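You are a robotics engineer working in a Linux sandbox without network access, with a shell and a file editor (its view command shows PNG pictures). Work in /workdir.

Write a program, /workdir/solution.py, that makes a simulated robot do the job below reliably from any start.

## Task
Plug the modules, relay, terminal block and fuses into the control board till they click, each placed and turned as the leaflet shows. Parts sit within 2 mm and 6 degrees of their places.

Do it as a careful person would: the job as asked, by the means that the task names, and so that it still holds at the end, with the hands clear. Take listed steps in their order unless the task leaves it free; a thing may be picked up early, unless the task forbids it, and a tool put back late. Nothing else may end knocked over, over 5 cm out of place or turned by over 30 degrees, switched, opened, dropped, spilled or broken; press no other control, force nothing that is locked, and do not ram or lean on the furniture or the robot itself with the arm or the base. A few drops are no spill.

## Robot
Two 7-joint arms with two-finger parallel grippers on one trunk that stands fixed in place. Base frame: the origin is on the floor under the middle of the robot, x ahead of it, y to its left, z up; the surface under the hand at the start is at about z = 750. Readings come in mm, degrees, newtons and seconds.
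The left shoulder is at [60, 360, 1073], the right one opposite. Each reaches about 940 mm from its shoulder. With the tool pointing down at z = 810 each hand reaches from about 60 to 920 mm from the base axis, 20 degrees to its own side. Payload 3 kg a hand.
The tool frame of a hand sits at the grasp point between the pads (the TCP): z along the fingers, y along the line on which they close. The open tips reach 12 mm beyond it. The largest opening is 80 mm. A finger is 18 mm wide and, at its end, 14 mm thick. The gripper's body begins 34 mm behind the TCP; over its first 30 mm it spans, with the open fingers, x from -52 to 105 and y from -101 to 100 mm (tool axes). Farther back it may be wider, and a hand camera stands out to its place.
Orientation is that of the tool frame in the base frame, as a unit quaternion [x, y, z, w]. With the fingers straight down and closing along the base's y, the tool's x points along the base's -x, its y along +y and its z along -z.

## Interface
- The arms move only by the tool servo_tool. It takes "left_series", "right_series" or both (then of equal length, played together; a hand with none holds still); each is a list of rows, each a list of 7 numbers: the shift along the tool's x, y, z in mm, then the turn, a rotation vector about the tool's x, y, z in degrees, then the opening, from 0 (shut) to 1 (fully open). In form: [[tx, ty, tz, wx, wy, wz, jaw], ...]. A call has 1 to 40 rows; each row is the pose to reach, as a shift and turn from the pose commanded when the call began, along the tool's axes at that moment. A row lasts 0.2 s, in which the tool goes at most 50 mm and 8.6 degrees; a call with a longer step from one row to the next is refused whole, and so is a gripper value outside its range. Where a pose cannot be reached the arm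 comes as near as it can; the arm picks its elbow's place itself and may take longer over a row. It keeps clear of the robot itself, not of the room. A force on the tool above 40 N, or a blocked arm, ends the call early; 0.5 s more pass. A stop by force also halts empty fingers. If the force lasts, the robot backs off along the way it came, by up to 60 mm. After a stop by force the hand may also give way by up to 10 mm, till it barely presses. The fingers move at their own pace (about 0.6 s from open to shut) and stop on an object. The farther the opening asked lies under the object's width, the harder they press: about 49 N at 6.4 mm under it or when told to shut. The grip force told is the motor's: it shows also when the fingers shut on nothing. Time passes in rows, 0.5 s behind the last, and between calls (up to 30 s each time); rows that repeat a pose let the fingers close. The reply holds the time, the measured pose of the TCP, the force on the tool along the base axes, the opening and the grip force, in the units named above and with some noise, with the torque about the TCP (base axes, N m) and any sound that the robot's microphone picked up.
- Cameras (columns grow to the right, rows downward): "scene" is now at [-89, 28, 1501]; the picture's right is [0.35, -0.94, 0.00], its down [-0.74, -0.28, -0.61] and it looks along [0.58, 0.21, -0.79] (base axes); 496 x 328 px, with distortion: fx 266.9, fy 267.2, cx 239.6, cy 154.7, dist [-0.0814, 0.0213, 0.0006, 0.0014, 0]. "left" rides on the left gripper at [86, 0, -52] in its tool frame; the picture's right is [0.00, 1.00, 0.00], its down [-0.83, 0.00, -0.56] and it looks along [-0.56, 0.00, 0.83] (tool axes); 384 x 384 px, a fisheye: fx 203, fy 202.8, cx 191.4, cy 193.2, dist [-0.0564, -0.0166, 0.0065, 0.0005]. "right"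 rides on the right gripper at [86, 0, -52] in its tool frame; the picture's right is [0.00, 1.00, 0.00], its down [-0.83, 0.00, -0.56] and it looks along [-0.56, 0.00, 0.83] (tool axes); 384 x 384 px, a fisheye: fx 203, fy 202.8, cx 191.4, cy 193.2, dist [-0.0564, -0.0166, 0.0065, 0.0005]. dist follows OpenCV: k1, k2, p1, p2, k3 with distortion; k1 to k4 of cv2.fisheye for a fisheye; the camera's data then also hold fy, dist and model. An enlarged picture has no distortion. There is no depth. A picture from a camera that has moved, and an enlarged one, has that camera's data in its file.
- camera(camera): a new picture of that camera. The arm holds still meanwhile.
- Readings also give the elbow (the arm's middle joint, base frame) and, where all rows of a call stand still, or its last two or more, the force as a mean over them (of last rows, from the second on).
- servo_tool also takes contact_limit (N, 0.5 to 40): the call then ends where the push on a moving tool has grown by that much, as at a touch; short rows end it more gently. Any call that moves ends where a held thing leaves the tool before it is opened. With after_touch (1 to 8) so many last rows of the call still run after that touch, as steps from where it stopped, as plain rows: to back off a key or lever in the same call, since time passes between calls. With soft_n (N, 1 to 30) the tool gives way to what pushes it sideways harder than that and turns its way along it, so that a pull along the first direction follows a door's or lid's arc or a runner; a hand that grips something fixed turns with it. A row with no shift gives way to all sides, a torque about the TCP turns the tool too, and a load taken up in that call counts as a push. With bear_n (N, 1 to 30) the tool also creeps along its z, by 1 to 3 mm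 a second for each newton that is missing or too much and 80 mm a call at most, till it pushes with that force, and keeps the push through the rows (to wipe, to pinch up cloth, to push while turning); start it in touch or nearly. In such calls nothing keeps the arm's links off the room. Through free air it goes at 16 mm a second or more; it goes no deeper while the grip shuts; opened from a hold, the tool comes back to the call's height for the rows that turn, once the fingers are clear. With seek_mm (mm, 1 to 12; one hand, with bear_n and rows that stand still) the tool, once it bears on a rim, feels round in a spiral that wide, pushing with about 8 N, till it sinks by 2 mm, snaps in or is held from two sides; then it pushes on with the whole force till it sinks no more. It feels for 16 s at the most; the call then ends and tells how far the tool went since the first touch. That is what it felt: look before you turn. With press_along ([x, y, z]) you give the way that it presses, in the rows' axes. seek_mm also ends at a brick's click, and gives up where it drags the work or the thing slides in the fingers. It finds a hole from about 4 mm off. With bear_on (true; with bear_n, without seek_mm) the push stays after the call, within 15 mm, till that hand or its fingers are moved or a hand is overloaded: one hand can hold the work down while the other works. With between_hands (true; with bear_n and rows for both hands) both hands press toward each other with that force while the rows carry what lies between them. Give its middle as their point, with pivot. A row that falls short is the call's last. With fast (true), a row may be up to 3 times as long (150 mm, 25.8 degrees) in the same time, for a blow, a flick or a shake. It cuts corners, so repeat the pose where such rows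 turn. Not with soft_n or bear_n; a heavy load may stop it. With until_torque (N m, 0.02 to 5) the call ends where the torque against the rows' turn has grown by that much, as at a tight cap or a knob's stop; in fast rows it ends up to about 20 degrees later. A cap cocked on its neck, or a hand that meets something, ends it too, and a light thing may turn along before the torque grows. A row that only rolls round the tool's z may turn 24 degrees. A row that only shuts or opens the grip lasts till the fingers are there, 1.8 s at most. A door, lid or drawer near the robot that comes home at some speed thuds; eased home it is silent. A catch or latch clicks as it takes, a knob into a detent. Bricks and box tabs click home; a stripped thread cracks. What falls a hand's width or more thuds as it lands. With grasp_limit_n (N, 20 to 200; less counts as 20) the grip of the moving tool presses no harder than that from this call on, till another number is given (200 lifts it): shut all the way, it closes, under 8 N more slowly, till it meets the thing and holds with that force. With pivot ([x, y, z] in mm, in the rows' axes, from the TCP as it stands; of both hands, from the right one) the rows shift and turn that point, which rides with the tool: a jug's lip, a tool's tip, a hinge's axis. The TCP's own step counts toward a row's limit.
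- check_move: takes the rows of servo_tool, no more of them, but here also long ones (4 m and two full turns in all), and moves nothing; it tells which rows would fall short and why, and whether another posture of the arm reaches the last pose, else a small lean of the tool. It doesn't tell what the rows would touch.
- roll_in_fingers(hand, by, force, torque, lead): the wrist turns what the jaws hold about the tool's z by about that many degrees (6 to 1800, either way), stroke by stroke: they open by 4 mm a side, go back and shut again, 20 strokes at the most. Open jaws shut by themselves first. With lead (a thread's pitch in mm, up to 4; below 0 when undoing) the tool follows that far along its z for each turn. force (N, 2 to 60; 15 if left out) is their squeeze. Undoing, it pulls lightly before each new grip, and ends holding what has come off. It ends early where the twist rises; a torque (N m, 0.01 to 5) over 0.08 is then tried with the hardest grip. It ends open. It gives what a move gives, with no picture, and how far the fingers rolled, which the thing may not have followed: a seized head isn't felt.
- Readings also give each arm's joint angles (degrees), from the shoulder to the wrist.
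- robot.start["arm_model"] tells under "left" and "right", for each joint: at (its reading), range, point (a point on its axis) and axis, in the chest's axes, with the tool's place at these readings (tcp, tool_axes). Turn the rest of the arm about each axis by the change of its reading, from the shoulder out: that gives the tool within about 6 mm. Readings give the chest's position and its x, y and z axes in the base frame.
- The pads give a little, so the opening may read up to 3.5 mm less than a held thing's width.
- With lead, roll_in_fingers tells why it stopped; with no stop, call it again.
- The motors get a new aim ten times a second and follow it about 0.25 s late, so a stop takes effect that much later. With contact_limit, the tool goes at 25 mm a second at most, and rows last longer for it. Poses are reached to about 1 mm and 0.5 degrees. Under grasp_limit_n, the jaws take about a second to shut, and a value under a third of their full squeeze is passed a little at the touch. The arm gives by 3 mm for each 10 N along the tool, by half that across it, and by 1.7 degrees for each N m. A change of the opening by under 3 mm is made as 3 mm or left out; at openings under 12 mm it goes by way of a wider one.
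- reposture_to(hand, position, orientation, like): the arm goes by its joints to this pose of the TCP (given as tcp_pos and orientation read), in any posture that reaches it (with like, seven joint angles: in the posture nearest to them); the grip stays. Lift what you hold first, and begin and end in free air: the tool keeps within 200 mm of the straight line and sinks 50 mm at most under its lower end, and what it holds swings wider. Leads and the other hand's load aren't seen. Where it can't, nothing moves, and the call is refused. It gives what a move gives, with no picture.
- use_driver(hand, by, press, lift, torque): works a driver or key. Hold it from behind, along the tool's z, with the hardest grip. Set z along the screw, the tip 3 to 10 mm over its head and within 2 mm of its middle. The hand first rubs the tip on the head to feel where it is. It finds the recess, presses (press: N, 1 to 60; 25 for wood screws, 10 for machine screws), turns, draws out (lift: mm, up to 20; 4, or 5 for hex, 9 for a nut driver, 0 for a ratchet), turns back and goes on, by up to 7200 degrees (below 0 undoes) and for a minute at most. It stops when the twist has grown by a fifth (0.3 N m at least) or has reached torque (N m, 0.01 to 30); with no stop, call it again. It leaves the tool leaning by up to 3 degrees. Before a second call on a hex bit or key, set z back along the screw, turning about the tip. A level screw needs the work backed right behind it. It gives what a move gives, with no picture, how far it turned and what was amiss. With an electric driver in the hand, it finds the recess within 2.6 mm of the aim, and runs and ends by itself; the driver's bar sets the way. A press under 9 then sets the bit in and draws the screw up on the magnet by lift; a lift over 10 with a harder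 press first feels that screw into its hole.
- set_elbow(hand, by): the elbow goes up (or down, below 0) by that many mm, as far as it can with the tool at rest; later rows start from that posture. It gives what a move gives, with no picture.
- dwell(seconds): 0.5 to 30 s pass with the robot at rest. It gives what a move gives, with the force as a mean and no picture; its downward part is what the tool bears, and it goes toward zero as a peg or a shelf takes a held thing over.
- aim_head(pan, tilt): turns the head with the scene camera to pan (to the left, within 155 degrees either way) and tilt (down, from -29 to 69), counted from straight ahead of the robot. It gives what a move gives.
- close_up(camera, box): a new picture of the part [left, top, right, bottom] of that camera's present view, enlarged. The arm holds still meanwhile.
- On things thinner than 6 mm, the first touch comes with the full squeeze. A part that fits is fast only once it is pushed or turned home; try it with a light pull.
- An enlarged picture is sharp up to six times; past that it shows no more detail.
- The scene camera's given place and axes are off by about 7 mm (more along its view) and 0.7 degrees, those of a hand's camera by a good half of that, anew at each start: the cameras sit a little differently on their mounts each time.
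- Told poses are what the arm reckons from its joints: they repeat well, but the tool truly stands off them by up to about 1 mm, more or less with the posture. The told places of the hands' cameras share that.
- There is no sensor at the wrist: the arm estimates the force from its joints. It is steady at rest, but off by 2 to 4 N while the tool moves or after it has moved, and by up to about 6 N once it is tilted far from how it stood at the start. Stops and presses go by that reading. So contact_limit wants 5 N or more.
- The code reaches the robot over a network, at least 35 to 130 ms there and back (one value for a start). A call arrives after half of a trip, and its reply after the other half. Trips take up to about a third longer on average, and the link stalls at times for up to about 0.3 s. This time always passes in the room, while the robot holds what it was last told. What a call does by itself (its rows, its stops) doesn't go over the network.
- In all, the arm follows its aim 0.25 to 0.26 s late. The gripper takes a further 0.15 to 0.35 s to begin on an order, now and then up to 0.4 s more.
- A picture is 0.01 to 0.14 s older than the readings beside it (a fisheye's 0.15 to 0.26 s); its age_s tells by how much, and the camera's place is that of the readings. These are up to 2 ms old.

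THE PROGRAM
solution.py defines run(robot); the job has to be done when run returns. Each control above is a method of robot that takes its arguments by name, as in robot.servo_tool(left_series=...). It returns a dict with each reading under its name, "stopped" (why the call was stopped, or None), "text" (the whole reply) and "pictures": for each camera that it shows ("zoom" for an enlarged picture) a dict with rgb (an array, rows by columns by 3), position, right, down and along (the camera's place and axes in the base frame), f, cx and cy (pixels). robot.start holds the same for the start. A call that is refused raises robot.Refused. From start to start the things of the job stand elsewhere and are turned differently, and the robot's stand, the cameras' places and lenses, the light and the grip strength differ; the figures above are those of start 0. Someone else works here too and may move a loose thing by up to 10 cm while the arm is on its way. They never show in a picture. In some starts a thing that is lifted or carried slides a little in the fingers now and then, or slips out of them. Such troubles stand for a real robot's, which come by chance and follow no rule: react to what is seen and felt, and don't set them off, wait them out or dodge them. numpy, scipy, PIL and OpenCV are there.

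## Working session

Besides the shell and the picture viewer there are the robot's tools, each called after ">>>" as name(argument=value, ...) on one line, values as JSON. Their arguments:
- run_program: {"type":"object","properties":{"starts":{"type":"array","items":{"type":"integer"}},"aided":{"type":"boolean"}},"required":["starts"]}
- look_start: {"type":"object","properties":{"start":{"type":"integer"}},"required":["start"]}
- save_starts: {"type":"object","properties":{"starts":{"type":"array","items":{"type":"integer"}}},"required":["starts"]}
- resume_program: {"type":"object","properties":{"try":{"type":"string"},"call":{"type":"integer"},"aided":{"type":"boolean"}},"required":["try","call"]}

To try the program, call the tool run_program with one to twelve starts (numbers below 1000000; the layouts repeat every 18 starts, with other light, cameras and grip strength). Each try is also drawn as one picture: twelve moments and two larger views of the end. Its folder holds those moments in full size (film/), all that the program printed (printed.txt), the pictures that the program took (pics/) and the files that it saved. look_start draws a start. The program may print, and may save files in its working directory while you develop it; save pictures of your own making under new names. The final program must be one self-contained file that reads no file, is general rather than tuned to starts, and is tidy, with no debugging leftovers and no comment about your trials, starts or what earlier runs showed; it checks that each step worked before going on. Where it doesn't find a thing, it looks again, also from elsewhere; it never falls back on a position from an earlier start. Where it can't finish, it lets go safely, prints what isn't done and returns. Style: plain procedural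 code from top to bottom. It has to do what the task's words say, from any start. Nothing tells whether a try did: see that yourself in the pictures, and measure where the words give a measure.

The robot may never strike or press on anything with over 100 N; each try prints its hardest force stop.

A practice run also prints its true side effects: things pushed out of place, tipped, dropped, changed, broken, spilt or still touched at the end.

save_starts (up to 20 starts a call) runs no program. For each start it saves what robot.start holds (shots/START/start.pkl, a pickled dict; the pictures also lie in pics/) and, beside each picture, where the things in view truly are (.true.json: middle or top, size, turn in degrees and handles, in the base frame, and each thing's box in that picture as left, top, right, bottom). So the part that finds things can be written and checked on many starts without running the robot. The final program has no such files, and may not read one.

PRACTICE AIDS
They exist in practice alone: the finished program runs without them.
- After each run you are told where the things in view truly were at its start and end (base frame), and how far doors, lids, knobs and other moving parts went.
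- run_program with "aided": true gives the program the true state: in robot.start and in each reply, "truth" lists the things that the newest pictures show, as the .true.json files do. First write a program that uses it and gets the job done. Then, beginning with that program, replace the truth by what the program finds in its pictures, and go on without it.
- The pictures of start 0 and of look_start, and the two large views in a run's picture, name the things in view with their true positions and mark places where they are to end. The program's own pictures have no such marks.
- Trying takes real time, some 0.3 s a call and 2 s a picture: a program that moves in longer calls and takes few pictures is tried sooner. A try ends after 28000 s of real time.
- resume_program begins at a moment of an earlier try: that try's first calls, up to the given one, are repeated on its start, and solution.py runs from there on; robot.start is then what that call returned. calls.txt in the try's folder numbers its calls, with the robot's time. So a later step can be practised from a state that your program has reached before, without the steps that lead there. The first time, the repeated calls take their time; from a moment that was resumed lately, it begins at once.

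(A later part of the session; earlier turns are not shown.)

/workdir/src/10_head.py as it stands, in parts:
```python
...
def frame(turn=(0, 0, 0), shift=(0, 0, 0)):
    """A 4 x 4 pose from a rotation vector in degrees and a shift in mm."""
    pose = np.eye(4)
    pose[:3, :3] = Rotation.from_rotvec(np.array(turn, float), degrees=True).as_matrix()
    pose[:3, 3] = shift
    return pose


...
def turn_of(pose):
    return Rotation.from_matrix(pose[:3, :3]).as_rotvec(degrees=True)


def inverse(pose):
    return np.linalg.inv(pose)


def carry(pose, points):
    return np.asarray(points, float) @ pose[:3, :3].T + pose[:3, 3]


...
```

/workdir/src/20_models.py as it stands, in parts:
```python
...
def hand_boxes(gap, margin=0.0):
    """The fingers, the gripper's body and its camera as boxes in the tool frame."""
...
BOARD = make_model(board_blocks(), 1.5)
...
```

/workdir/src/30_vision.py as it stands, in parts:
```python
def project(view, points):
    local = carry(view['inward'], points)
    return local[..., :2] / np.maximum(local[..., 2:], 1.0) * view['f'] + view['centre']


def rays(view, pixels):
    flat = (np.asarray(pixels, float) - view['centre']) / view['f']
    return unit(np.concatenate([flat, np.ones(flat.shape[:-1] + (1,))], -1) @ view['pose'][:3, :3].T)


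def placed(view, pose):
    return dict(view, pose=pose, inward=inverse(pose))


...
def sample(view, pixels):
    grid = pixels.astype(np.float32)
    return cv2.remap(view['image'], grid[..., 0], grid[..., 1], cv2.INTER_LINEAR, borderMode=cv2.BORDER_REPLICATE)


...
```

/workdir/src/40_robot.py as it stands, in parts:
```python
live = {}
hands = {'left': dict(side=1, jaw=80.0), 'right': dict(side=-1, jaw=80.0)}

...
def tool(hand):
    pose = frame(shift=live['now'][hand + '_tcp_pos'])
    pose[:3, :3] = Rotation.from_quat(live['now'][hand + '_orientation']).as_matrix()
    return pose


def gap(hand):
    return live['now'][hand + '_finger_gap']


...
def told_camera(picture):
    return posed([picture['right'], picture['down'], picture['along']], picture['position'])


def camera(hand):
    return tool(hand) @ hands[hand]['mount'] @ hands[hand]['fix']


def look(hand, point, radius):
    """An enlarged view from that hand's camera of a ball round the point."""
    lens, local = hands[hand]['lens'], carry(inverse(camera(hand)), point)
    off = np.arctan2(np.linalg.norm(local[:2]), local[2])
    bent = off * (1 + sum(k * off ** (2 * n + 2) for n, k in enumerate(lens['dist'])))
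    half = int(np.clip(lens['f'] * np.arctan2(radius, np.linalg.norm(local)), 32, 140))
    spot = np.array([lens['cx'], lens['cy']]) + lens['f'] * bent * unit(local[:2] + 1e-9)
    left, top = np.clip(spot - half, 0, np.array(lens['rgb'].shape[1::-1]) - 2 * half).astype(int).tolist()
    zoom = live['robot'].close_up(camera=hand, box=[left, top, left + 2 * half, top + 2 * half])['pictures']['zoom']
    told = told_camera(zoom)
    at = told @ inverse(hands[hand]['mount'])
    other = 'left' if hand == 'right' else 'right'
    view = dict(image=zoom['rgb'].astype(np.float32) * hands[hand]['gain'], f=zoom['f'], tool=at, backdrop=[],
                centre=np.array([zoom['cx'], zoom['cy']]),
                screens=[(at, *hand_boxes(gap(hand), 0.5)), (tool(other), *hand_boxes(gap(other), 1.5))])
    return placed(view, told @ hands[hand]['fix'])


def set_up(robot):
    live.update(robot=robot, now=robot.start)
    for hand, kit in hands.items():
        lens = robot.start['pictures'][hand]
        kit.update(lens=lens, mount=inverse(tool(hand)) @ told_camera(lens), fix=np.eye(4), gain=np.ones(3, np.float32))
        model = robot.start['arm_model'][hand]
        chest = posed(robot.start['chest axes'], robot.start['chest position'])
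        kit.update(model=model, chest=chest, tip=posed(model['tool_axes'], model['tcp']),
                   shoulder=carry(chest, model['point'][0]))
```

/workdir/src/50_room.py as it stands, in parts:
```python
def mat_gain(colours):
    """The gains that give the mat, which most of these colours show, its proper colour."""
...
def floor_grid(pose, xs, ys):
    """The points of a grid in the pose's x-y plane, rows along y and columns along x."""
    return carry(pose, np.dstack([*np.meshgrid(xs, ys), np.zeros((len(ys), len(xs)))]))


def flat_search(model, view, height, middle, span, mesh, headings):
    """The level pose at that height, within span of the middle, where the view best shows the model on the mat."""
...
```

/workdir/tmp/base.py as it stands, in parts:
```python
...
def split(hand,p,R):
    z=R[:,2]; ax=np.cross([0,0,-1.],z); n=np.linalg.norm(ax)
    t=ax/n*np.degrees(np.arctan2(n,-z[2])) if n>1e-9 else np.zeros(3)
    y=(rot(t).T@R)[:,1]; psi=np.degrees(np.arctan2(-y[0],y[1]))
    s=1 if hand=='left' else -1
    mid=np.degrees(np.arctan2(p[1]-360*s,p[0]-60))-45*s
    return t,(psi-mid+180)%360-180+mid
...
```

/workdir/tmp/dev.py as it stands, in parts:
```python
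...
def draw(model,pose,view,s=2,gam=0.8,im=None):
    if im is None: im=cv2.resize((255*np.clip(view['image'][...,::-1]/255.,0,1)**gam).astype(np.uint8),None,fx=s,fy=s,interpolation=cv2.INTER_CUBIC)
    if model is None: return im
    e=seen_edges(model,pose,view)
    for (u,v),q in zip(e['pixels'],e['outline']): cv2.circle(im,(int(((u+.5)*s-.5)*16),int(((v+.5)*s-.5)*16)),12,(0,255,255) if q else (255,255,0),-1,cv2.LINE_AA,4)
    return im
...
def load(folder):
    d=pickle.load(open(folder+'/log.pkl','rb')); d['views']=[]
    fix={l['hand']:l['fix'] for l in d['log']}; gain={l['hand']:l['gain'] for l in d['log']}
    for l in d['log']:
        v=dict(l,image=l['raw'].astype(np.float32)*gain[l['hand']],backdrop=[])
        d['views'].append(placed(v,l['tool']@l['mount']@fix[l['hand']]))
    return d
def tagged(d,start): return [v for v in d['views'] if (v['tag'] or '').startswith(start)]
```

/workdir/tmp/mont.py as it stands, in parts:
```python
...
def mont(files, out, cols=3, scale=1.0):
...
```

```bash
cd /workdir && cat tmp/t_hand.py tmp/t_proc.py tmp/t_survey.py tmp/mont.py; ls shots/0 shots/0/pics; python3 -c "
import json;print(json.dumps(json.load(open('shots/0/pics/000_left.true.json')))[:3000])"
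```

```text
G={'purple driver':dict(edge=5.5,tip=7.5,mid=(0,2.2),close=0,lean=10),'green driver':dict(edge=5.5,tip=7.5,mid=(0,2.2),close=0,lean=10),'relay':dict(edge=6,tip=8,mid=(0,0),close=1,lean=10),
   'terminal block':dict(edge=4.5,tip=6.5,mid=(0,0),close=1,lean=10),'red fuse':dict(edge=5,tip=6.5,mid=(0,0),close=1,lean=0),'blue fuse':dict(edge=5,tip=6.5,mid=(0,0),close=1,lean=0)}
def axes(x,z,p):
    T=frame(shift=p); T[:3,:3]=np.c_[x,np.cross(z,x),z]; return T
def one(robot,board,name,P,place,mode):
    M=MODELS[name]; g=G[name]; c=board[:3,3]
    pose=locate('left',name,P)
    glide('left',downward(0,(max(c[0]-100,380),c[1]+90,980)))
    k=np.abs(pose[2,:2]).argmax(); up=np.eye(3)[k]*np.sign(pose[2,k]); half=M['high'][:,k].max()
    def side(pose):
        grip=axes(-EZ,-up,up*(12-half+(0.3 if half<4 else 2.5))+EZ*(g['edge']-9))
        grip=grip@frame(shift=(-9,0,8))@frame((0,-g['lean'],0))@frame(shift=(9,0,-8))
        low=min(carry(pose@grip,[(x,y,12) for x in(-7.5,7.5) for y in(-20,20)])[:,2])
        return nudged(pose@grip,[0,0,max(0,c[2]-18+.6-low),0,0,0])
    T=side(pose); print('lean',lean_and_heading('right',T),T[:3,3])
    hands['right']['jaw']=34
    glide('right',nudged(T,[0,0,110,0,0,0])); glide('right',nudged(T,[0,0,25,0,0,0]))
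    live['tag']='pre '+name
    v=look('right',carry(pose,M['middle']),20); new,a=refit(M,pose,[v],1.5,1); print('pre',apart(new,pose),a); pose=new
    T=side(pose)
    glide('right',T,contact_limit=7); print('down',apart(tool('right'),T),force('right'),live['now']['stopped'])
    set_jaw('right',0); print('gap',gap('right'),force('right'))
    held=inverse(tool('right'))@pose
    glide('right',nudged(tool('right'),[0,0,80,0,0,0]))
    H=downward(90,(max(c[0]-130,330),c[1]-100,c[2]+65),(45,0,0))
    print('H',glide('right',H))
    live['tag']='given '+name
    v=look('right',carry(tool('right')@held,M['middle']),18); new,a=refit(M,v['tool']@held,[v],1,3); new=inverse(v['tool'])@new; print('held',apart(new,held),a); held=new
    pose=tool('right')@held
    grips=[downward(h,(*g['mid'],g['tip']+12)) for h in((90,-90) if g['close']==0 else (0,180))]
    grip=min(grips,key=lambda q:(pose@q)[0,0]); width=(M['high'][:,g['close']][M['high'][:,2]>g['tip']].max())*2
    hands['left']['jaw']=width+12
    back=frame(shift=(0,0,-22))
    print('L',glide('left',pose@grip@frame(shift=(0,0,-90))),glide('left',pose@grip@back),live['now']['left_joint angles'],live['now']['left_elbow'])
    live['tag']='take '+name
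    v=look('left',carry(pose,M['middle']),22); new,a=refit(M,pose,[v],1.5,1); print('take',apart(new,pose),a); pose=new
    glide('left',pose@grip,contact_limit=7); print('in',apart(tool('left'),pose@grip),force('left'),force('right'),live['now']['stopped'])
    v=look('left',carry(pose,M['middle']),22); new,a=refit(M,pose,[v],1,1); print('take2',apart(new,pose),a); pose=new
    look('right',carry(pose,M['middle']),50)
    set_jaw('left',0); print('gap',gap('left'),force('left'),force('right'))
    held=inverse(tool('left'))@pose
    set_jaw('right',34); glide('right',tool('right')@frame(shift=(0,0,-70))); glide('right',downward(60,(380,c[1]-380,980)))
    seat=board@frame(shift=(*place,SOCKET_TOP))
    glide('left',nudged(seat,[-60,0,80,0,0,0])@inverse(held))
    live['tag']='held '+name
    v=look('left',carry(tool('left')@held,M['middle']),18); new,a=refit(M,v['tool']@held,[v],1,2); new=inverse(v['tool'])@new; print('held',apart(new,held),a); held=new
    glide('left',nudged(seat,[0,0,40,0,0,0])@inverse(held))
    glide('left',nudged(seat,[0,0,16,0,0,0])@inverse(held))
    live['tag']='over '+name
    v=look('left',seat[:3,3]+[0,0,8],36); new,a=refit(M,v['tool']@held,[v],1,2); new=inverse(v['tool'])@new; print('held',apart(new,held),a); held=new
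    v['screens'].append((v['tool']@held,M['low'],M['high']))
    new,a=refit(BOARD,board,[v],1,.3,(1.5,1)); print('board',apart(new,board),a)
    seat=new@frame(shift=(*place,SOCKET_TOP))
    glide('left',nudged(seat,[0,0,9,0,0,0])@inverse(held)); print(apart(tool('left')@held,seat))
    look('left',seat[:3,3]+[0,0,8],22)
    live['tag']='push '+name
    t=live['now']['clock']
    act('servo_tool',left_series=[[0,0,0,0,0,0,0]]*10,bear_n=28,**mode); print(apart(tool('left')@held,seat),force('left'),round(live['now']['clock']-t,1),heard())
    look('left',seat[:3,3]+[0,0,8],22)
    set_jaw('left',width+8); print(apart(tool('left')@held,seat),force('left'))
    glide('left',nudged(tool('left'),[0,0,30,0,0,0]))
    live['tag']='end '+name
    v=look('left',seat[:3,3]+[0,0,4],36); new,a=refit(M,seat,[v],2,3); print('end',apart(new,seat),a)
    hands['left']['jaw']=80
    glide('left',nudged(tool('left'),[-60,0,60,0,0,0]))
def run(robot):
    board=start_up(robot); c=board[:3,3]
    glide('left',downward(0,(max(c[0]-100,380),c[1]+90,980)))
    glide('right',downward(0,(max(c[0]-100,380),c[1]-180,880),(0,25,0)))
    live['tag']='finger'; v=look('right',c+(-100,-100,0),120); hands['right']['gain']=mat_gain(v['image'].reshape(-1,3))
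    print('cal',calibrate('right'),apart(hands['right']['fix'],np.eye(4)))
    glide('right',downward(60,(380,c[1]-380,980)))
    try:
        for name,place,mode in JOBS:
            P=min((t['centre'] for t in robot.start['truth'] if t['name']==NAMES[name]),key=lambda p:p[1])
            print('=====',name); one(robot,board,name,P,place,mode)
    finally: save(txt=TXT)
JOBS=[('purple driver',(-57,30),dict(seek_mm=2)),('relay',(58,-6),dict(soft_n=3)),('red fuse',(19,-6),{})]
def run(robot):
    board=start_up(robot)
    name='processor'; M=MODELS[name]
    P=[t['centre'] for t in robot.start['truth'] if t['name']==NAMES[name]][0]
    pose=locate('left',name,P)
    grip=downward(0,(0,0,12.7))
    if (pose@grip)[1,0]<0: grip=downward(180,(0,0,12.7))
    print(robot.check_move(left_series=rows_for('left',[pose@grip, frame(shift=(700,0,0))@pose@grip]))['text'])
    hands['left']['jaw']=30
    glide('left',nudged(pose@grip,[0,0,25,0,0,0]))
    live['tag']='pre'
    v=look('left',carry(pose,M['middle']),30); new,a=refit(M,pose,[v],1,1); print('pre',apart(new,pose),a); pose=new
    glide('left',pose@grip,contact_limit=8); print(heard())
    set_jaw('left',0); print(heard())
    held=inverse(tool('left'))@pose
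    glide('left',nudged(tool('left'),[0,0,60,0,0,0])); print(heard())
    live['tag']='held'
    v=look('left',carry(tool('left')@held,M['middle']),28); new,a=refit(M,v['tool']@held,[v],1,2); new=inverse(v['tool'])@new; print('held',apart(new,held),a); held=new
    seat=board@frame(shift=(-46,-21,SOCKET_TOP))
    glide('left',nudged(seat,[0,0,40,0,0,0])@inverse(held))
    glide('left',nudged(seat,[0,0,16,0,0,0])@inverse(held))
    live['tag']='over'
    v=look('left',seat[:3,3]+[0,0,8],42); new,a=refit(M,v['tool']@held,[v],1,2); new=inverse(v['tool'])@new; print('held',apart(new,held),a); held=new
    v['screens'].append((v['tool']@held,M['low'],M['high']))
    new,a=refit(BOARD,board,[v],1,.3,(1.5,1)); print('board',apart(new,board),a); board=new
    seat=board@frame(shift=(-46,-21,SOCKET_TOP))
    glide('left',nudged(seat,[0,0,8,0,0,0])@inverse(held)); print(apart(tool('left')@held,seat))
    look('left',seat[:3,3]+[0,0,4],30)
    live['tag']='push'
    for z in range(22):
        act('servo_tool',left_series=[[0,0,1,0,0,0,0]]*3); print(apart(tool('left')@held,seat),force('left'),live['now']['stopped'],set(live['now'])-set(robot.start)-{'left_mean force'})
        if live['now']['stopped']: print(heard()); break
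    look('left',seat[:3,3]+[0,0,4],30)
    act('servo_tool',left_series=[[0,0,-0.3*force('left')[2],0,0,0,0]]*3); print(heard())
    set_jaw('left',28); print(heard())
    glide('left',nudged(tool('left'),[0,0,40,0,0,0]))
    v=look('left',seat[:3,3]+[0,0,4],42); new,a=refit(M,seat,[v],2,3); print('end',apart(new,seat),a)
    save(txt=TXT)
def run(robot):
    set_up(robot)
    truth = robot.start['truth']
    live['tag'] = 'first'
    v = look('left', (550, 340, 752), 400)
    hands['left']['gain'] = mat_gain(v['image'].reshape(-1, 3)); v['image'] *= hands['left']['gain']
    board, cost = flat_search(BOARD, v, 770, (600, 340), 400, 4, range(0, 360, 5))
    print('board', board[:3, 3], turn_of(board), cost)
    c = board[:3, 3]
    glide('right', downward(0, (380, c[1] - 480, 1030)))
    live['tag'] = 'leaflet'
    z = robot.close_up(camera='scene', box=[150, 0, 350, 140])
    live['tag'] = 'finger'
    glide('left', downward(0, (max(c[0] - 60, 420), c[1], 960), (0, -25, 0)))
    print('cal', calibrate('left'), apart(hands['left']['fix'], np.eye(4)))
    set_jaw('left', 30)
    live['tag'] = 'finger30'
    look('left', tool('left')[:3, 3], 36)
    live['tag'] = 'leaflet'
    glide('left', downward(0, (c[0] - 20, c[1], 1080), (0, -12, 0)))
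    look('left', c + (220, 0, 110), 190)
    set_jaw('left', 80)
    for n, (dx, dy, h) in enumerate(((-40, 0, 960), (-60, -110, 940))):
        glide('left', downward(0, (max(c[0] + dx, 400), c[1] + dy, h)))
        live['tag'] = 'tile%d' % n
        for x in (-105, 75):
            for y in (-180, 0, 180):
                look('left', (c[0] + x, c[1] + y, 752), 115)
        for t in truth:
            if max(t['size']) < 50 and t['centre'][2] < 800:
                live['tag'] = 'part%d %s' % (n, t['name'])
                look('left', t['centre'], 30)
    save(truth=truth, board=board)
import sys, cv2, numpy as np
def mont(files, out, cols=3, scale=1.0):
    ims=[cv2.imread(f) if isinstance(f,str) else f for f in files]
    ims=[cv2.resize(i,None,fx=scale,fy=scale,interpolation=cv2.INTER_CUBIC if scale>1 else cv2.INTER_AREA) for i in ims]
    h=max(i.shape[0] for i in ims); w=max(i.shape[1] for i in ims)
    rows=(len(ims)+cols-1)//cols
    M=np.zeros((rows*h,cols*w,3),np.uint8)
    for k,i in enumerate(ims):
        M[k//cols*h:k//cols*h+i.shape[0],k%cols*w:k%cols*w+i.shape[1]]=i
    cv2.imwrite(out,M)
if __name__=='__main__':
    mont(sys.argv[4:],sys.argv[1],int(sys.argv[2]),float(sys.argv[3]))
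shots/0:
pics
start.pkl

shots/0/pics:
000_left.json
000_left.png
000_left.true.json
000_right.json
000_right.png
000_right.true.json
000_scene.json
000_scene.png
000_scene.true.json
{"time_s": 0.0, "things": [{"name": "purple driver module", "centre": [532.0, 488.0, 759.0], "size": [15.0, 20.0, 22.0], "yaw": 51.0, "tilt": 100, "foot_top_z": [750.0, 769.0], "box": [194, 204, 205, 215]}, {"name": "purple driver module", "centre": [444.0, 463.0, 759.0], "size": [15.0, 20.0, 22.0], "yaw": -137.0, "tilt": 100, "foot_top_z": [750.0, 769.0], "box": [183, 172, 195, 185]}, {"name": "purple driver module", "centre": [339.0, 136.0, 759.0], "size": [15.0, 20.0, 22.0], "yaw": 132.0, "tilt": 100, "foot_top_z": [750.0, 769.0], "box": [50, 139, 61, 151]}, {"name": "green driver module", "centre": [384.0, 377.0, 759.0], "size": [15.0, 20.0, 22.0], "yaw": 56.0, "tilt": 100, "foot_top_z": [750.0, 769.0], "box": [141, 149, 153, 162]}, {"name": "processor module", "centre": [349.0, 195.0, 760.0], "size": [46.0, 18.0, 16.0], "yaw": 10.0, "tilt": 0, "foot_top_z": [752.0, 768.0], "box": [65, 135, 81, 156]}, {"name": "red blade fuse", "centre": [401.0, 147.0, 754.0], "size": [19.0, 5.0, 19.0], "yaw": 13.0, "tilt": 87, "foot_top_z": [751.0, 757.0], "box": [60, 161, 68, 170]}, {"name": "blue blade fuse", "centre": [542.0, 162.0, 759.0], "size": [19.0, 5.0, 19.0], "yaw": -171.0, "tilt": 87, "foot_top_z": [756.0, 762.0]}, {"name": "orange relay", "centre": [334.0, 270.0, 760.0], "size": [19.0, 15.0, 21.0], "yaw": 79.0, "tilt": 90, "foot_top_z": [752.0, 767.0], "box": [93, 131, 105, 143]}, {"name": "terminal block", "centre": [556.0, 218.0, 762.0], "size": [21.0, 13.0, 20.0], "yaw": -66.0, "tilt": 95, "foot_top_z": [752.0, 771.0], "box": [95, 212, 105, 219]}, {"name": "glue bottle cap", "centre": [470.0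, -120.0, 901.0], "size": [30.0, 30.0, 47.0], "yaw": -90.0, "tilt": 0, "foot_top_z": [878.0, 925.0], "box": [-9, 207, 3, 225]}, {"name": "glue bottle", "centre": [470.0, -120.0, 821.0], "size": [66.0, 42.0, 142.0], "yaw": -90.0, "tilt": 0, "foot_top_z": [750.0, 892.0], "box": [-3, 184, 25, 218]}, {"name": "parts holder", "centre": [496.0, 133.0, 759.0], "size": [96.0, 104.0, 14.0], "yaw": -96.0, "tilt": 0, "foot_top_z": [752.0, 765.0], "box": [54, 177, 88, 214]}, {"name": "desk lamp", "centre": [851.0, -150.0, 978.0], "size": [170.0, 374.0, 456.0], "yaw": -60.0, "tilt": 0, "foot_top_z": [750.0, 1206.0], "box": [52, 261, 80, 287]}, {"name": "control board leaflet", "centre": [746.0, 334.0, 885.0], "size": [420.0, 193.0, 265.0], "yaw": -107.0, "tilt": 0, "foot_top_z": [752.0, 1017.0], "box": [62, 221, 223, 343]}]}
```

View /workdir/start0/pics/000_scene.png

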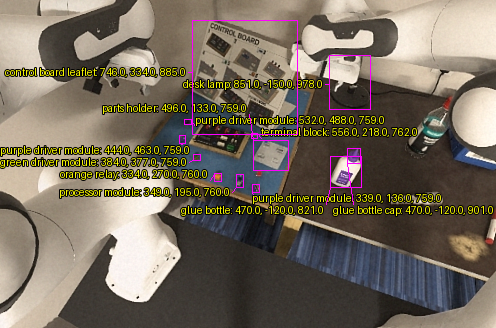

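View /workdir/shots/0/pics/000_left.png

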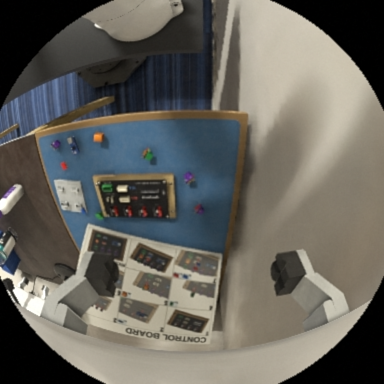

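```bash
cd /workdir && cat tmp/room.py | head -30; ls pics tmp/*.png | head -80; python3 - <<'P'
import json,pickle,numpy as np
for s in range(18):
    T={}
    for c in ('left','right','scene'):
        for t in json.load(open(f'shots/{s}/pics/000_{c}.true.json'))['things']:
            T[(t['name'],tuple(t['centre']))]=t
    st=pickle.load(open(f'shots/{s}/start.pkl','rb'))
    print(s,'L',np.round(st['left_tcp_pos']),'R',np.round(st['right_tcp_pos']),'chest',np.round(st['chest position']))
    print('   ',' '.join(f"{t['name'].split()[0][:4]}{t['name'].split()[-1][:1]}({t['centre'][0]:.0f},{t['centre'][1]:.0f},{t['centre'][2]:.0f};{t['yaw']:.0f},{t['tilt']})" for t in T.values() if t['name'] not in('glue bottle cap','desk lamp')))
P
```

```text
exec(open('/workdir/tmp/dev.py').read())
import base,json
def ortho(pic,z,x0,x1,y0,y1,s):
    X,Y=np.meshgrid(np.arange(y1,y0,-1/s),np.arange(x1,x0,-1/s))
    P=np.c_[Y.ravel(),X.ravel(),np.full(X.size,z)]
    uv=base.project(pic,P).astype(np.float32)
    im=cv2.remap(pic['rgb'][...,::-1],uv[:,0].reshape(X.shape),uv[:,1].reshape(X.shape),cv2.INTER_CUBIC)
    for y in range(int(np.ceil(y0/100))*100,y1,100): cv2.line(im,(int((y1-y)*s),0),(int((y1-y)*s),8),(0,255,255)); cv2.putText(im,str(y),(int((y1-y)*s),20),0,0.4,(0,255,255))
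    for x in range(int(np.ceil(x0/100))*100,x1,100): cv2.line(im,(0,int((x1-x)*s)),(8,int((x1-x)*s)),(0,255,255)); cv2.putText(im,str(x),(10,int((x1-x)*s)),0,0.4,(0,255,255))
    return im
ims=[]
for s in (0,10,15):
    d=pickle.load(open(f'/workdir/shots/{s}/start.pkl','rb'))
    ims.append(ortho(d['pictures']['left'],752,150,950,-50,800,.6))
for s in (0,10,15):
    d=pickle.load(open(f'/workdir/shots/{s}/start.pkl','rb'))
    ims.append(ortho(d['pictures']['left'],0,-300,1300,-200,1500,.3))
mont(ims,'/workdir/tmp/a.png',3)
tmp/a.png
tmp/b.png
tmp/c.png

pics:
0 L [ 303.  470. 1105.] R [632.  35. 996.] chest [  -0.    0. 1073.]
    purpm(532,488,759;51,100) purpm(444,463,759;-137,100) purpm(339,136,759;132,100) greem(384,377,759;56,100) procm(349,195,760;10,0) redf(401,147,754;13,87) bluef(542,162,759;-171,87) oranr(334,270,760;79,90) termb(556,218,762;-66,95) glueb(470,-120,821;-90,0) parth(496,133,759;-96,0) contl(746,334,885;-107,0)
1 L [ 423.  352. 1099.] R [ 664.  -49. 1046.] chest [  -0.    0. 1073.]
    purpm(601,395,759;-22,100) purpm(519,494,759;93,100) purpm(527,37,759;-86,100) greem(776,72,759;-172,100) procm(535,160,760;92,0) redf(547,395,754;175,87) bluef(711,176,760;-154,53) oranr(578,79,760;167,90) termb(588,271,758;-119,90) glueb(670,-170,821;-90,0) parth(687,90,759;-90,0)
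2 L [ 540.  416. 1091.] R [ 485.    5. 1053.] chest [   0.    0. 1073.]
    purpm(571,405,759;178,100) purpm(603,249,759;-54,100) purpm(619,353,759;-163,100) greem(587,175,759;-42,100) procm(610,101,760;-118,0) redf(566,337,754;7,87) bluef(632,198,762;-60,108) oranr(542,258,760;27,90) termb(733,51,763;-150,90) glueb(670,-170,821;-90,0) parth(750,86,759;-109,0)
3 L [ 366.  401. 1038.] R [ 552.  108. 1054.] chest [  -0.    0. 1073.]
    purpm(429,479,759;-101,100) purpm(424,308,759;2,100) purpm(675,403,759;-100,100) greem(672,320,759;19,100) procm(447,212,760;-2,0) redf(481,260,754;-58,87) bluef(684,249,754;14,87) oranr(517,234,760;170,90) termb(468,385,758;-43,90) glueb(570,-20,821;-90,0) parth(587,240,759;-90,0)
4 L [ 330.  479. 1096.] R [ 408.   50. 1069.] chest [  -0.   -0. 1073.]
    purpm(407,190,759;77,100) purpm(589,449,759;-172,100) purpm(385,91,759;-105,100) greem(445,97,759;-104,100) procm(457,380,760;47,0) redf(386,249,754;48,87) bluef(403,306,754;-74,87) oranr(448,147,760;-88,90) termb(624,142,758;30,90) glueb(520,-120,821;-90,0) parth(537,140,759;-90,0)
5 L [ 377.  374. 1020.] R [ 524.   17. 1098.] chest [   0.   -0. 1073.]
    purpm(654,403,759;106,100) purpm(533,135,759;-86,100) purpm(509,260,759;73,100) greem(564,438,759;54,100) procm(534,75,760;67,0) redf(555,387,754;-63,87) bluef(644,176,759;1,121) oranr(743,66,760;90,90) termb(717,118,758;59,90) glueb(620,-170,821;-90,0) parth(637,90,759;-90,0)
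6 L [ 304.  470. 1104.] R [ 485.   12. 1001.] chest [   0.   -0. 1073.]
    purpm(549,501,759;-104,100) purpm(402,142,759;-32,100) purpm(470,350,759;70,100) greem(399,67,759;1,100) procm(446,228,760;69,0) redf(584,158,759;120,87) bluef(457,500,754;25,87) oranr(596,218,760;-77,90) termb(390,318,758;89,90) glueb(520,-120,821;-90,0) parth(540,130,759;-90,0) contl(782,290,885;-84,0)
7 L [ 362.  404. 1068.] R [ 640.  -32. 1101.] chest [  -0.    0. 1073.]
    purpm(461,420,759;6,100) purpm(657,451,759;-85,100) purpm(620,395,759;92,100) greem(495,173,759;-111,100) procm(505,237,760;-106,0) redf(688,229,754;-65,87) bluef(515,111,754;-77,87) oranr(420,308,760;-161,90) termb(682,77,758;-42,90) glueb(570,-170,821;-90,0) parth(587,90,759;-90,0)
8 L [ 392.  442. 1069.] R [ 629.   30. 1035.] chest [   0.   -0. 1073.]
    purpm(415,300,759;-116,100) purpm(337,272,759;-76,100) purpm(451,462,759;-59,100) greem(351,196,759;-43,100) procm(346,105,760;151,0) redf(397,82,754;119,87) bluef(454,211,754;97,87) oranr(392,360,760;-81,90) termb(482,149,763;-46,90) glueb(470,-120,821;-90,0) parth(492,136,759;-95,0) contl(701,288,885;-90,0)
9 L [ 393.  484. 1077.] R [ 485.   19. 1073.] chest [  -0.    0. 1073.]
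    purpm(451,204,759;30,100) purpm(446,400,759;-1,100) purpm(625,269,759;-139,100) greem(453,280,759;-10,100) procm(470,458,760;-86,0) redf(391,190,754;85,87) bluef(461,510,754;-94,87) oranr(629,105,760;-96,90) termb(577,203,758;65,90) glueb(520,-120,821;-90,0) parth(537,140,759;-90,0)
10 L [ 412.  423. 1022.] R [ 554.   25. 1045.] chest [  -0.   -0. 1073.]
    purpm(563,497,759;-137,100) purpm(569,382,759;-56,100) purpm(502,240,759;-87,100) greem(740,209,759;126,100) procm(497,165,760;111,0) redf(743,306,754;30,87) bluef(548,140,754;39,87) oranr(553,260,760;-17,90) termb(605,193,763;77,90) glueb(620,-70,821;-90,0) parth(637,190,759;-90,0)
11 L [ 329.  436. 1056.] R [ 485.   12. 1033.] chest [   0.    0. 1073.]
    purpm(604,498,759;137,100) purpm(433,339,759;171,100) purpm(522,371,759;-117,100) greem(433,96,759;-133,100) procm(480,301,760;80,0) redf(475,34,754;-166,87) bluef(642,182,763;74,87) oranr(463,164,760;17,90) termb(454,242,758;-115,90) glueb(570,-170,821;-90,0) parth(587,90,759;-90,0) contl(807,264,885;-97,0)
12 L [ 348.  438. 1084.] R [477.  90. 998.] chest [   0.   -0. 1073.]
    purpm(487,494,759;27,100) purpm(401,87,759;121,100) purpm(432,513,759;32,100) greem(337,135,759;-56,100) procm(386,214,760;38,0) redf(452,67,754;-148,87) bluef(406,371,754;84,87) oranr(569,165,760;-175,90) termb(404,266,758;-138,90) parth(487,140,759;-90,0) glueb(470,-120,821;-90,0) contl(730,328,885;-79,0)
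13 L [ 382.  524. 1011.] R [ 484.   48. 1024.] chest [  -0.   -0. 1073.]
    purpm(354,400,759;0,100) purpm(417,453,759;65,100) purpm(340,208,759;-145,100) greem(388,198,759;176,100) procm(382,291,760;163,0) redf(368,344,754;106,87) bluef(327,531,754;-33,87) oranr(380,157,760;89,90) termb(492,267,758;94,90) glueb(470,-70,821;-90,0) parth(487,190,759;-90,0) contl(723,384,885;-78,0)
14 L [ 339.  446. 1082.] R [ 485.   -3. 1038.] chest [   0.   -0. 1073.]
    purpm(678,517,759;-109,100) purpm(561,249,759;21,100) purpm(531,515,759;-122,100) greem(570,378,759;-157,100) procm(522,110,760;132,0) redf(485,67,754;-91,87) oranr(728,138,760;122,90) termb(509,282,758;-137,90) glueb(620,-120,821;-90,0) parth(637,140,759;-90,0)
15 L [ 400.  540. 1046.] R [ 482.   54. 1030.] chest [  -0.   -0. 1073.]
    purpm(372,372,759;-7,100) purpm(332,275,759;137,100) purpm(447,548,759;-108,100) greem(364,466,759;-51,100) procm(321,204,760;78,0) redf(494,159,753;88,87) bluef(463,157,753;-151,78) oranr(286,323,760;-101,90) termb(309,372,758;0,90) glueb(420,-20,821;-90,0) parth(437,240,759;-90,0) contl(656,424,885;-99,0)
16 L [ 349.  438. 1047.] R [ 482.   64. 1044.] chest [   0.    0. 1073.]
    purpm(439,216,759;48,100) purpm(344,297,759;-29,100) purpm(580,170,759;71,100) greem(354,161,759;-171,100) procm(402,327,760;-53,0) redf(407,390,754;-70,87) bluef(342,86,754;73,87) oranr(364,255,760;123,90) termb(596,303,758;15,90) glueb(470,-120,821;-90,0) parth(487,140,759;-90,0) contl(750,357,885;-90,0)
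17 L [ 401.  501. 1007.] R [ 479.   80. 1049.] chest [  -0.    0. 1073.]
    purpm(471,551,759;-9,100) purpm(427,571,759;-30,100) purpm(433,264,759;-128,100) greem(471,430,759;-28,100) procm(375,279,760;100,0) redf(410,200,754;-3,87) bluef(628,249,754;120,87) oranr(417,330,760;-57,90) termb(426,483,758;-82,90) glueb(520,-70,821;-90,0) parth(537,190,759;-90,0) contl(788,351,885;-86,0)
```

```bash
cd /workdir && python3 - <<'P'
exec(open('tmp/dev.py').read())
d=load('runs/009_start0')
for v in d['views']: print(v['tag'],v['image'].shape,round(v['f']),end='; ')
ims=[draw(None,None,v,1) for v in tagged(d,'first')+tagged(d,'leaflet')+tagged(d,'tile0')]
mont(ims,'tmp/a.png',4,0.8)
P
```

```text
first (384, 384, 3) 90; finger (384, 384, 3) 404; finger (384, 384, 3) 408; finger30 (384, 384, 3) 300; leaflet (384, 384, 3) 330; tile0 (384, 384, 3) 187; tile0 (384, 384, 3) 90; tile0 (384, 384, 3) 188; tile0 (384, 384, 3) 368; tile0 (384, 384, 3) 491; tile0 (384, 384, 3) 370; part0 purple driver module (384, 384, 3) 834; part0 purple driver module (384, 384, 3) 713; part0 purple driver module (384, 384, 3) 239; part0 green driver module (384, 384, 3) 692; part0 processor module (384, 384, 3) 381; part0 red blade fuse (384, 384, 3) 458; part0 blue blade fuse (384, 384, 3) 843; part0 orange relay (384, 384, 3) 429; part0 terminal block (384, 384, 3) 1011; tile1 (384, 384, 3) 162; tile1 (384, 384, 3) 179; tile1 (384, 384, 3) 180; tile1 (384, 384, 3) 444; tile1 (384, 384, 3) 412; tile1 (384, 384, 3) 272; part1 purple driver module (384, 384, 3) 507; part1 purple driver module (384, 384, 3) 406; part1 purple driver module (384, 384, 3) 480; part1 green driver module (384, 384, 3) 478; part1 processor module (384, 384, 3) 651; part1 red blade fuse (384, 384, 3) 835; part1 blue blade fuse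 (384, 384, 3) 1119; part1 orange relay (384, 384, 3) 511; part1 terminal block (384, 384, 3) 1165; 
```

View /workdir/tmp/a.png

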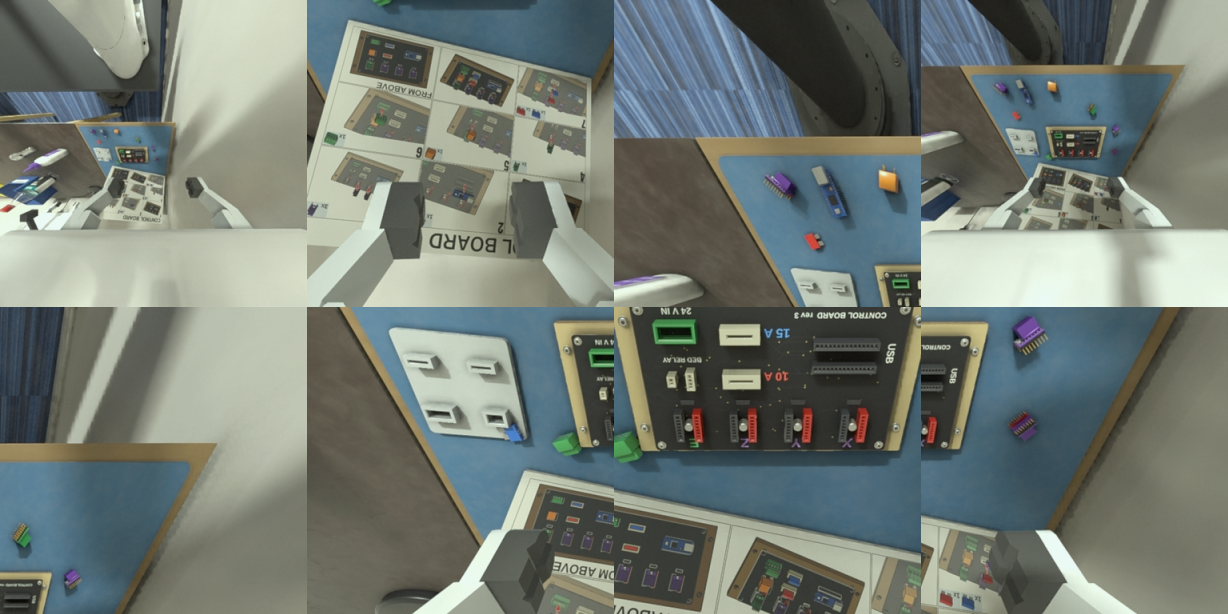

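```bash
cd /workdir
python3 - <<'P'
import pickle,numpy as np
np.set_printoptions(precision=1,suppress=True,linewidth=170)
d=pickle.load(open('/workdir/shots/0/start.pkl','rb'))
print(d.keys())
for h in('left','right'):
    m=d['arm_model'][h]
    for k in range(7): print(h,k,m['at'][k],m['range'][k],np.array(m['point'][k]),np.round(m['axis'][k],2).tolist())
print({k:(v if k!='rgb' else v.shape) for k,v in d['pictures']['left'].items()})
print({k:(v if k!='rgb' else v.shape) for k,v in d['pictures']['scene'].items()})
P
grep -n "" runs/011_start0/printed.txt | sed -n 8,40p | cut -c1-200
```

```text
dict_keys(['stopped', 'text', 'clock', 'left_tcp_pos', 'left_orientation', 'left_wrist_force', 'left_ft_torque', 'left_finger_gap', 'left_gripper_force', 'left_joint angles', 'left_elbow', 'right_tcp_pos', 'right_orientation', 'right_wrist_force', 'right_ft_torque', 'right_finger_gap', 'right_gripper_force', 'right_joint angles', 'right_elbow', 'chest position', 'chest axes', 'head pan, tilt', 'pictures', 'arm_model'])
left 0 -18.91 [-164.0, 164.0] [ 60. 360.   0.] [0.0, 0.0, -1.0]
left 1 -55.67 [-99.0, 99.0] [ 60. 360.   0.] [-0.32, 0.95, 0.0]
left 2 -4.4 [-164.0, 164.0] [-186.9  275.4  178.2] [0.78, 0.27, -0.56]
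left 3 158.77 [6.0, 174.0] [-145.   296.4  246.1] [-0.36, 0.93, -0.06]
left 4 -3.8 [-164.0, 164.0] [220.8 439.3 238.9] [-0.91, -0.34, 0.23]
left 5 76.9 [-33.0, 179.0] [220.8 439.3 238.9] [-0.35, 0.94, 0.0]
left 6 -20.69 [-209.0, 119.0] [303.  470.2 131.8] [0.0, -0.0, 1.0]
right 0 31.38 [-164.0, 164.0] [  60. -360.    0.] [0.0, 0.0, 1.0]
right 1 29.72 [-99.0, 99.0] [  60. -360.    0.] [-0.52, 0.85, 0.0]
right 2 4.05 [-164.0, 164.0] [ 193.8 -278.4  274.4] [0.42, 0.26, 0.87]
right 3 87.85 [6.0, 174.0] [ 251.7 -236.3  233.6] [-0.57, 0.82, 0.04]
right 4 -2.24 [-164.0, 164.0] [560.3 -16.7 129.5] [0.72, 0.52, -0.46]
right 5 62.48 [-33.0, 179.0] [560.3 -16.7 129.5] [-0.59, 0.81, 0.0]
right 6 35.94 [-209.0, 119.0] [631.6  35.   22.5] [0.0, 0.0, -1.0]
{'position': array([ 216.4,  470.2, 1156.8]), 'right': array([0., 1., 0.]), 'down': array([ 0.8, -0. ,  0.6]), 'along': array([ 0.6, -0. , -0.8]), 'f': 203.0, 'cx': 191.4, 'cy': 193.2, 'fy': 202.8, 'dist': array([-0.1, -0. ,  0. ,  0. ]), 'model': 'fisheye', 'age_s': 0.192, 'rgb': (384, 384, 3)}
{'position': array([ -89.,   28., 1501.]), 'right': array([ 0.3, -0.9,  0. ]), 'down': array([-0.7, -0.3, -0.6]), 'along': array([ 0.6,  0.2, -0.8]), 'f': 266.9, 'cx': 239.6, 'cy': 154.7, 'fy': 267.2, 'dist': array([-0.1,  0. ,  0. ,  0. ,  0. ]), 'model': 'radial', 'age_s': 0.076, 'rgb': (328, 496, 3)}
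8:clock: 24.3 | left_wrist_force: [1.0, -0.3, -0.8] | left_finger_gap: 17.0 | left_gripper_force: 48.6
9:held [ 0.15 -0.09 -0.12 -0.13 -1.15 -0.2 ] 0.6678700361010831
10:held [ 0.36  0.06 -0.2  -0.25  0.23 -0.12] 0.7896341463414634
11:board [-1.45  0.66  0.2  -0.11  0.39  0.06] 0.9791666666666666
12:[ 0.78 -0.46  9.36  0.01 -0.26  0.31]
13:[-0.48 -0.48  7.96 -0.07 -0.02 -0.18] [-2.5 -2.6  1.5] None {'right_mean force', "left joints allow a turn about the tool's z of"}
14:[-0.58 -0.18  6.76 -0.07 -0.02 -0.18] [-2.3 -3.4  1.9] None {'right_mean force', "left joints allow a turn about the tool's z of"}
15:[-0.48 -0.08  6.06 -0.07 -0.02 -0.18] [-2.6 -3.9  3. ] None {'right_mean force', "left joints allow a turn about the tool's z of"}
16:[-0.58 -0.28  5.46 -0.07 -0.02 -0.18] [-2.3 -1.6  4.7] None {'right_mean force', "left joints allow a turn about the tool's z of"}
17:[-0.5  -0.19  5.16 -0.15  0.06 -0.18] [-4.  -4.   6.8] None {'right_mean force', "left joints allow a turn about the tool's z of"}
18:[-0.3  -0.39  4.56 -0.15  0.06 -0.18] [-4.9 -2.2  8.8] None {'right_mean force', "left joints allow a turn about the tool's z of"}
19:[-0.37 -0.39  4.56 -0.15 -0.1  -0.18] [-3.2 -1.5  9.3] None {'right_mean force', "left joints allow a turn about the tool's z of"}
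20:[-0.4  -0.19  3.76 -0.15  0.06 -0.18] [-6.8 -2.6 11.8] None {'right_mean force', "left joints allow a turn about the tool's z of"}
21:[-0.4  -0.19  3.56 -0.15  0.06 -0.18] [-7.3 -2.5 13.4] None {'right_mean force', "left joints allow a turn about the tool's z of"}
22:[-0.6  -0.09  2.66 -0.15  0.06 -0.18] [-8.4 -1.5 13.2] None {'right_mean force', "left joints allow a turn about the tool's z of"}
23:[-0.28 -0.28  1.76 -0.07 -0.02 -0.18] [-8.8 -2.1 13.7] None {'right_mean force', "left joints allow a turn about the tool's z of", 'heard'}
24:[-0.5  -0.26  0.46  0.01  0.06 -0.18] [-10.3  -0.2  13.4] None {'right_mean force', "left joints allow a turn about the tool's z of"}
25:[-0.5  -0.29  0.46 -0.15  0.06 -0.18] [-10.   -2.1  16.5] None {'right_mean force', "left joints allow a turn about the tool's z of"}
26:[-0.5  -0.26  0.36  0.01  0.06 -0.18] [-10.3  -2.1  18.1] None {'right_mean force', "left joints allow a turn about the tool's z of"}
27:[-0.5  -0.26  0.26  0.01  0.06 -0.18] [-11.1  -2.3  20.7] None {'right_mean force', "left joints allow a turn about the tool's z of"}
28:[-0.5  -0.26  0.26  0.01  0.06 -0.18] [-13.5   0.2  24.3] None {'right_mean force', "left joints allow a turn about the tool's z of"}
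29:[-0.48 -0.28  0.26 -0.07 -0.02 -0.18] [-14.3   0.   26.9] None {'right_mean force', "left joints allow a turn about the tool's z of"}
30:[-0.48 -0.28  0.16 -0.07 -0.02 -0.18] [-15.1   0.2  29.7] None {'right_mean force', "left joints allow a turn about the tool's z of"}
31:[-0.48 -0.28  0.16 -0.07 -0.02 -0.18] [-15.9   0.   32. ] None {'right_mean force', "left joints allow a turn about the tool's z of"}
32:[-0.4  -0.22  0.06  0.17  0.07 -0.02] [-16.8  -1.1  33.9] None {'right_mean force', "left joints allow a turn about the tool's z of"}
33:[-0.4  -0.22  0.06  0.17  0.07 -0.02] [-17.6  -1.2  36.5] None {'right_mean force', "left joints allow a turn about the tool's z of"}
34:[-0.54 -0.22  0.06  0.17  0.23 -0.02] [-2.  -3.1  0.5] stopped in row 3 (left hand): the force on the tool passed its limit at 44 N (the readings are from after the stop); the commanded pose is now
35:clock: 60.7 | left_wrist_force: [-2.0, -3.1, 0.5] | left_mean force: [-18.51, -1.07, 38.87] | left_finger_gap: 17.0 | left_gripper_force: 49.6 | stops so far: 1, the hardest at 44 N | stopped in ro
36:clock: 61.9 | left_wrist_force: [-3.5, -2.9, 3.1] | left_mean force: [-3.55, -2.85, 3.07] | left_finger_gap: 17.0 | left_gripper_force: 49.3 | stops so far: 1, the hardest at 44 N
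37:clock: 63.7 | left_wrist_force: [-0.4, -0.5, -0.4] | left_mean force: [-0.39, -0.62, -0.3] | left_finger_gap: 28.1 | left_gripper_force: 0.1 | stops so far: 1, the hardest at 44 N
38:end [-0.85 -0.76  1.4  -0.38  0.65 -0.26] 0.8070652173913043
```

```bash
cd /workdir && python3 - <<'P'
import re
s=open('src/30_vision.py').read()
old=s[:s.index('def rays')]
new='''def project(view, points):
    local = carry(view['inward'], points)
    if 'dist' not in view:
        return local[..., :2] / np.maximum(local[..., 2:], 1.0) * view['f'] + view['centre']
    off = np.linalg.norm(local[..., :2], axis=-1, keepdims=True) + 1e-9
    angle = np.arctan2(off, local[..., 2:])
    return local[..., :2] / off * angle * np.polyval([*view['dist'][::-1], 1], angle ** 2) * view['f'] + view['centre']


'''
open('src/30_vision.py','w').write(s.replace(old,new))
s=open('src/40_robot.py').read()
old=s[s.index('def look('):s.index('def set_up')]
new='''def view_of(hand, picture):
    """A picture of that hand's camera with its true pose, its white balance and the hands that stand in it."""
    told, other = told_camera(picture), OTHER[hand]
    at = told @ inverse(hands[hand]['mount'])
    view = dict(image=picture['rgb'].astype(np.float32) * hands[hand]['gain'], f=picture['f'], tool=at, backdrop=[],
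                centre=np.array([picture['cx'], picture['cy']]),
                screens=[(at, *hand_boxes(gap(hand), 0.5)), (tool(other), *hand_boxes(gap(other), 1.5))])
    if picture.get('model') == 'fisheye':
        view['dist'] = picture['dist']
    return placed(view, told @ hands[hand]['fix'])


def look(hand, point, radius):
    """An enlarged view from that hand's camera of a ball round the point."""
    whole = placed(view_of(hand, hands[hand]['lens']), camera(hand))
    half = int(np.clip(whole['f'] * np.arctan2(radius, np.linalg.norm(point - whole['pose'][:3, 3])), 32, 140))
    left, top = np.clip(project(whole, point) - half, 0, np.array(whole['image'].shape[1::-1]) - 2 * half).astype(int)
    box = [int(edge) for edge in (left, top, left + 2 * half, top + 2 * half)]
    return view_of(hand, live['robot'].close_up(camera=hand, box=box)['pictures']['zoom'])


'''
s=s.replace(old,new).replace("live = {}\n","OTHER = {'left': 'right', 'right': 'left'}\nlive = {}\n")
open('src/40_robot.py','w').write(s)
P
cat >> src/50_room.py <<'E'


def mat_border(view, middle, heading, along, reach):
    """The straight border of the mat that lies that way from the middle: a pose on it with its y axis outward."""
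    steps, best = np.arange(*reach, 2.0), (-1, None)
    for angle in range(heading - 26, heading + 27, 1):
        pose = middle @ frame((0, 0, angle))
        on_mat = mat_likeness(view, floor_grid(pose, np.arange(*along, 4.0), steps)).mean(1)
        drop = np.convolve(on_mat, [-1] * 4 + [1] * 4, 'valid') / 4
        if drop.max() > best[0]:
            best = (drop.max(), pose @ frame(shift=(0, steps[drop.argmax() + 4] - 1, 0)))
    return best[1], best[0]


def mat_likeness(view, places):
    colours = sample(view, project(view, places))
    return np.clip((colours[..., 2] - colours[..., 0]) / (colours.sum(-1) + 20) / 0.12, 0, 1)
E
cat > tmp/r1.py <<'E'
exec(open('/workdir/tmp/dev.py').read())
import time,json
class R: pass
ims=[]
for s in range(18):
    r=R(); r.start=pickle.load(open(f'/workdir/shots/{s}/start.pkl','rb')); set_up(r)
    t=time.time()
    v=view_of('left',r.start['pictures']['left'])
    col=sample(v,project(v,floor_grid(frame(shift=(550,340,752)),np.arange(-200,200,4.),np.arange(-200,200,4.)))).reshape(-1,3)
    g=mat_gain(col); v['image']*=g
    board,cost=flat_search(BOARD,v,770,(600,340),400,4,range(0,360,5))
    mid=board@frame(shift=(0,0,-17))
    out=[]
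    B=[mat_border(v,mid,*a) for a in((0,(-200,200),(66,220)),(90,(-170,60),(150,350)),(180,(-200,200),(100,300)),(270,(-60,170),(150,350)))]
    print(s,g,board[:3,3],turn_of(board)[2].round(),round(cost,2),'|',*['%.0f,%.0f,%.2f |'%((inverse(b)@mid)[1,3],turn_of(inverse(mid)@b)[2],c) for b,c in B],round(time.time()-t,1))
    xs=np.arange(-330,330,2.);ys=np.arange(260,-240,-2.)
    im=np.clip(sample(v,project(v,floor_grid(mid,xs,ys)))[...,::-1]*1.2,0,255).astype(np.uint8).copy()
    for b,c in B:
        p=carry(inverse(mid)@b,[(-200,0,0),(200,0,0)]); q=[(int((a[0]+330)/2),int((260-a[1])/2)) for a in p]; cv2.line(im,q[0],q[1],(0,0,255))
    cv2.putText(im,str(s),(5,20),0,.6,(0,255,255)); ims.append(im)
mont(ims,'/workdir/tmp/a.png',5)
E
python3 tmp/r1.py
```

```text
0 [1.09 1.07 1.08] [496. 328. 770.] -90.0 1.09 | -145,-16,0.66 | -241,90,0.89 | -185,180,0.89 | -267,-90,0.69 | 0.7
1 [1.24 1.22 1.23] [696. 288. 770.] -90.0 1.18 | -145,-10,0.69 | -233,90,0.86 | -181,180,0.86 | -253,-89,0.80 | 0.6
2 [1.25 1.38 1.49] [692. 280. 770.] -90.0 1.31 | -153,0,0.78 | -235,89,0.89 | -183,180,0.92 | -257,-90,0.75 | 0.6
3 [0.98 0.97 0.96] [596. 428. 770.] -85.0 1.16 | -157,-10,0.69 | -241,84,0.85 | -185,175,0.88 | -263,-95,0.88 | 0.6
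4 [1.16 1.13 1.16] [544. 328. 770.] -90.0 1.14 | -141,0,0.77 | -239,90,0.89 | -185,180,0.86 | -261,-89,0.74 | 0.6
5 [1.13 1.23 1.22] [648. 284. 770.] -90.0 1.35 | -123,-1,0.49 | -239,90,0.85 | -189,180,0.87 | -265,-90,0.72 | 0.6
6 [1.09 1.16 1.23] [540. 336. 770.] -90.0 1.17 | -129,6,0.65 | -235,90,0.90 | -181,-179,0.87 | -259,-90,0.57 | 0.6
7 [1.   1.01 1.  ] [592. 276. 770.] -90.0 1.17 | -117,-1,0.71 | -237,89,0.87 | -183,180,0.80 | -261,-90,0.76 | 0.6
8 [1.4  1.38 1.37] [496. 332. 770.] -90.0 1.09 | -107,0,0.83 | -233,89,0.88 | -177,180,0.90 | -255,-90,0.73 | 0.6
9 [1.24 1.28 1.32] [544. 324. 770.] -90.0 1.19 | -135,7,0.82 | -235,89,0.91 | -181,180,0.91 | -259,-90,0.81 | 0.6
10 [0.93 0.94 0.95] [640. 380. 770.] -90.0 1.1 | -145,-6,0.64 | -237,89,0.87 | -183,180,0.91 | -259,-90,0.86 | 0.6
11 [1.26 1.3  1.33] [596. 276. 770.] -90.0 1.34 | -109,-7,0.65 | -243,90,0.87 | -187,180,0.89 | -259,-90,0.53 | 0.6
12 [1.23 1.22 1.23] [488. 328. 770.] -90.0 1.0 | -129,10,0.77 | -237,89,0.90 | -185,180,0.91 | -261,-90,0.70 | 0.6
13 [1.   1.04 1.07] [492. 376. 770.] -90.0 1.16 | -125,12,0.76 | -237,90,0.91 | -179,180,0.90 | -253,-91,0.75 | 0.6
14 [1.07 1.07 1.01] [640. 328. 770.] -90.0 1.29 | -123,-1,0.51 | -229,89,0.85 | -179,180,0.87 | -251,-90,0.63 | 0.6
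15 [1.29 1.25 1.14] [440. 428. 770.] -90.0 0.97 | -115,-9,0.87 | -243,90,0.95 | -187,180,0.86 | -269,-90,0.68 | 0.6
16 [1.54 1.49 1.48] [492. 328. 770.] -90.0 1.09 | -153,-1,0.79 | -239,89,0.91 | -185,180,0.89 | -259,-90,0.82 | 0.6
17 [1.04 1.19 1.31] [556. 368. 770.] -90.0 1.22 | -145,3,0.68 | -245,89,0.89 | -189,180,0.91 | -267,-90,0.75 | 0.6
```

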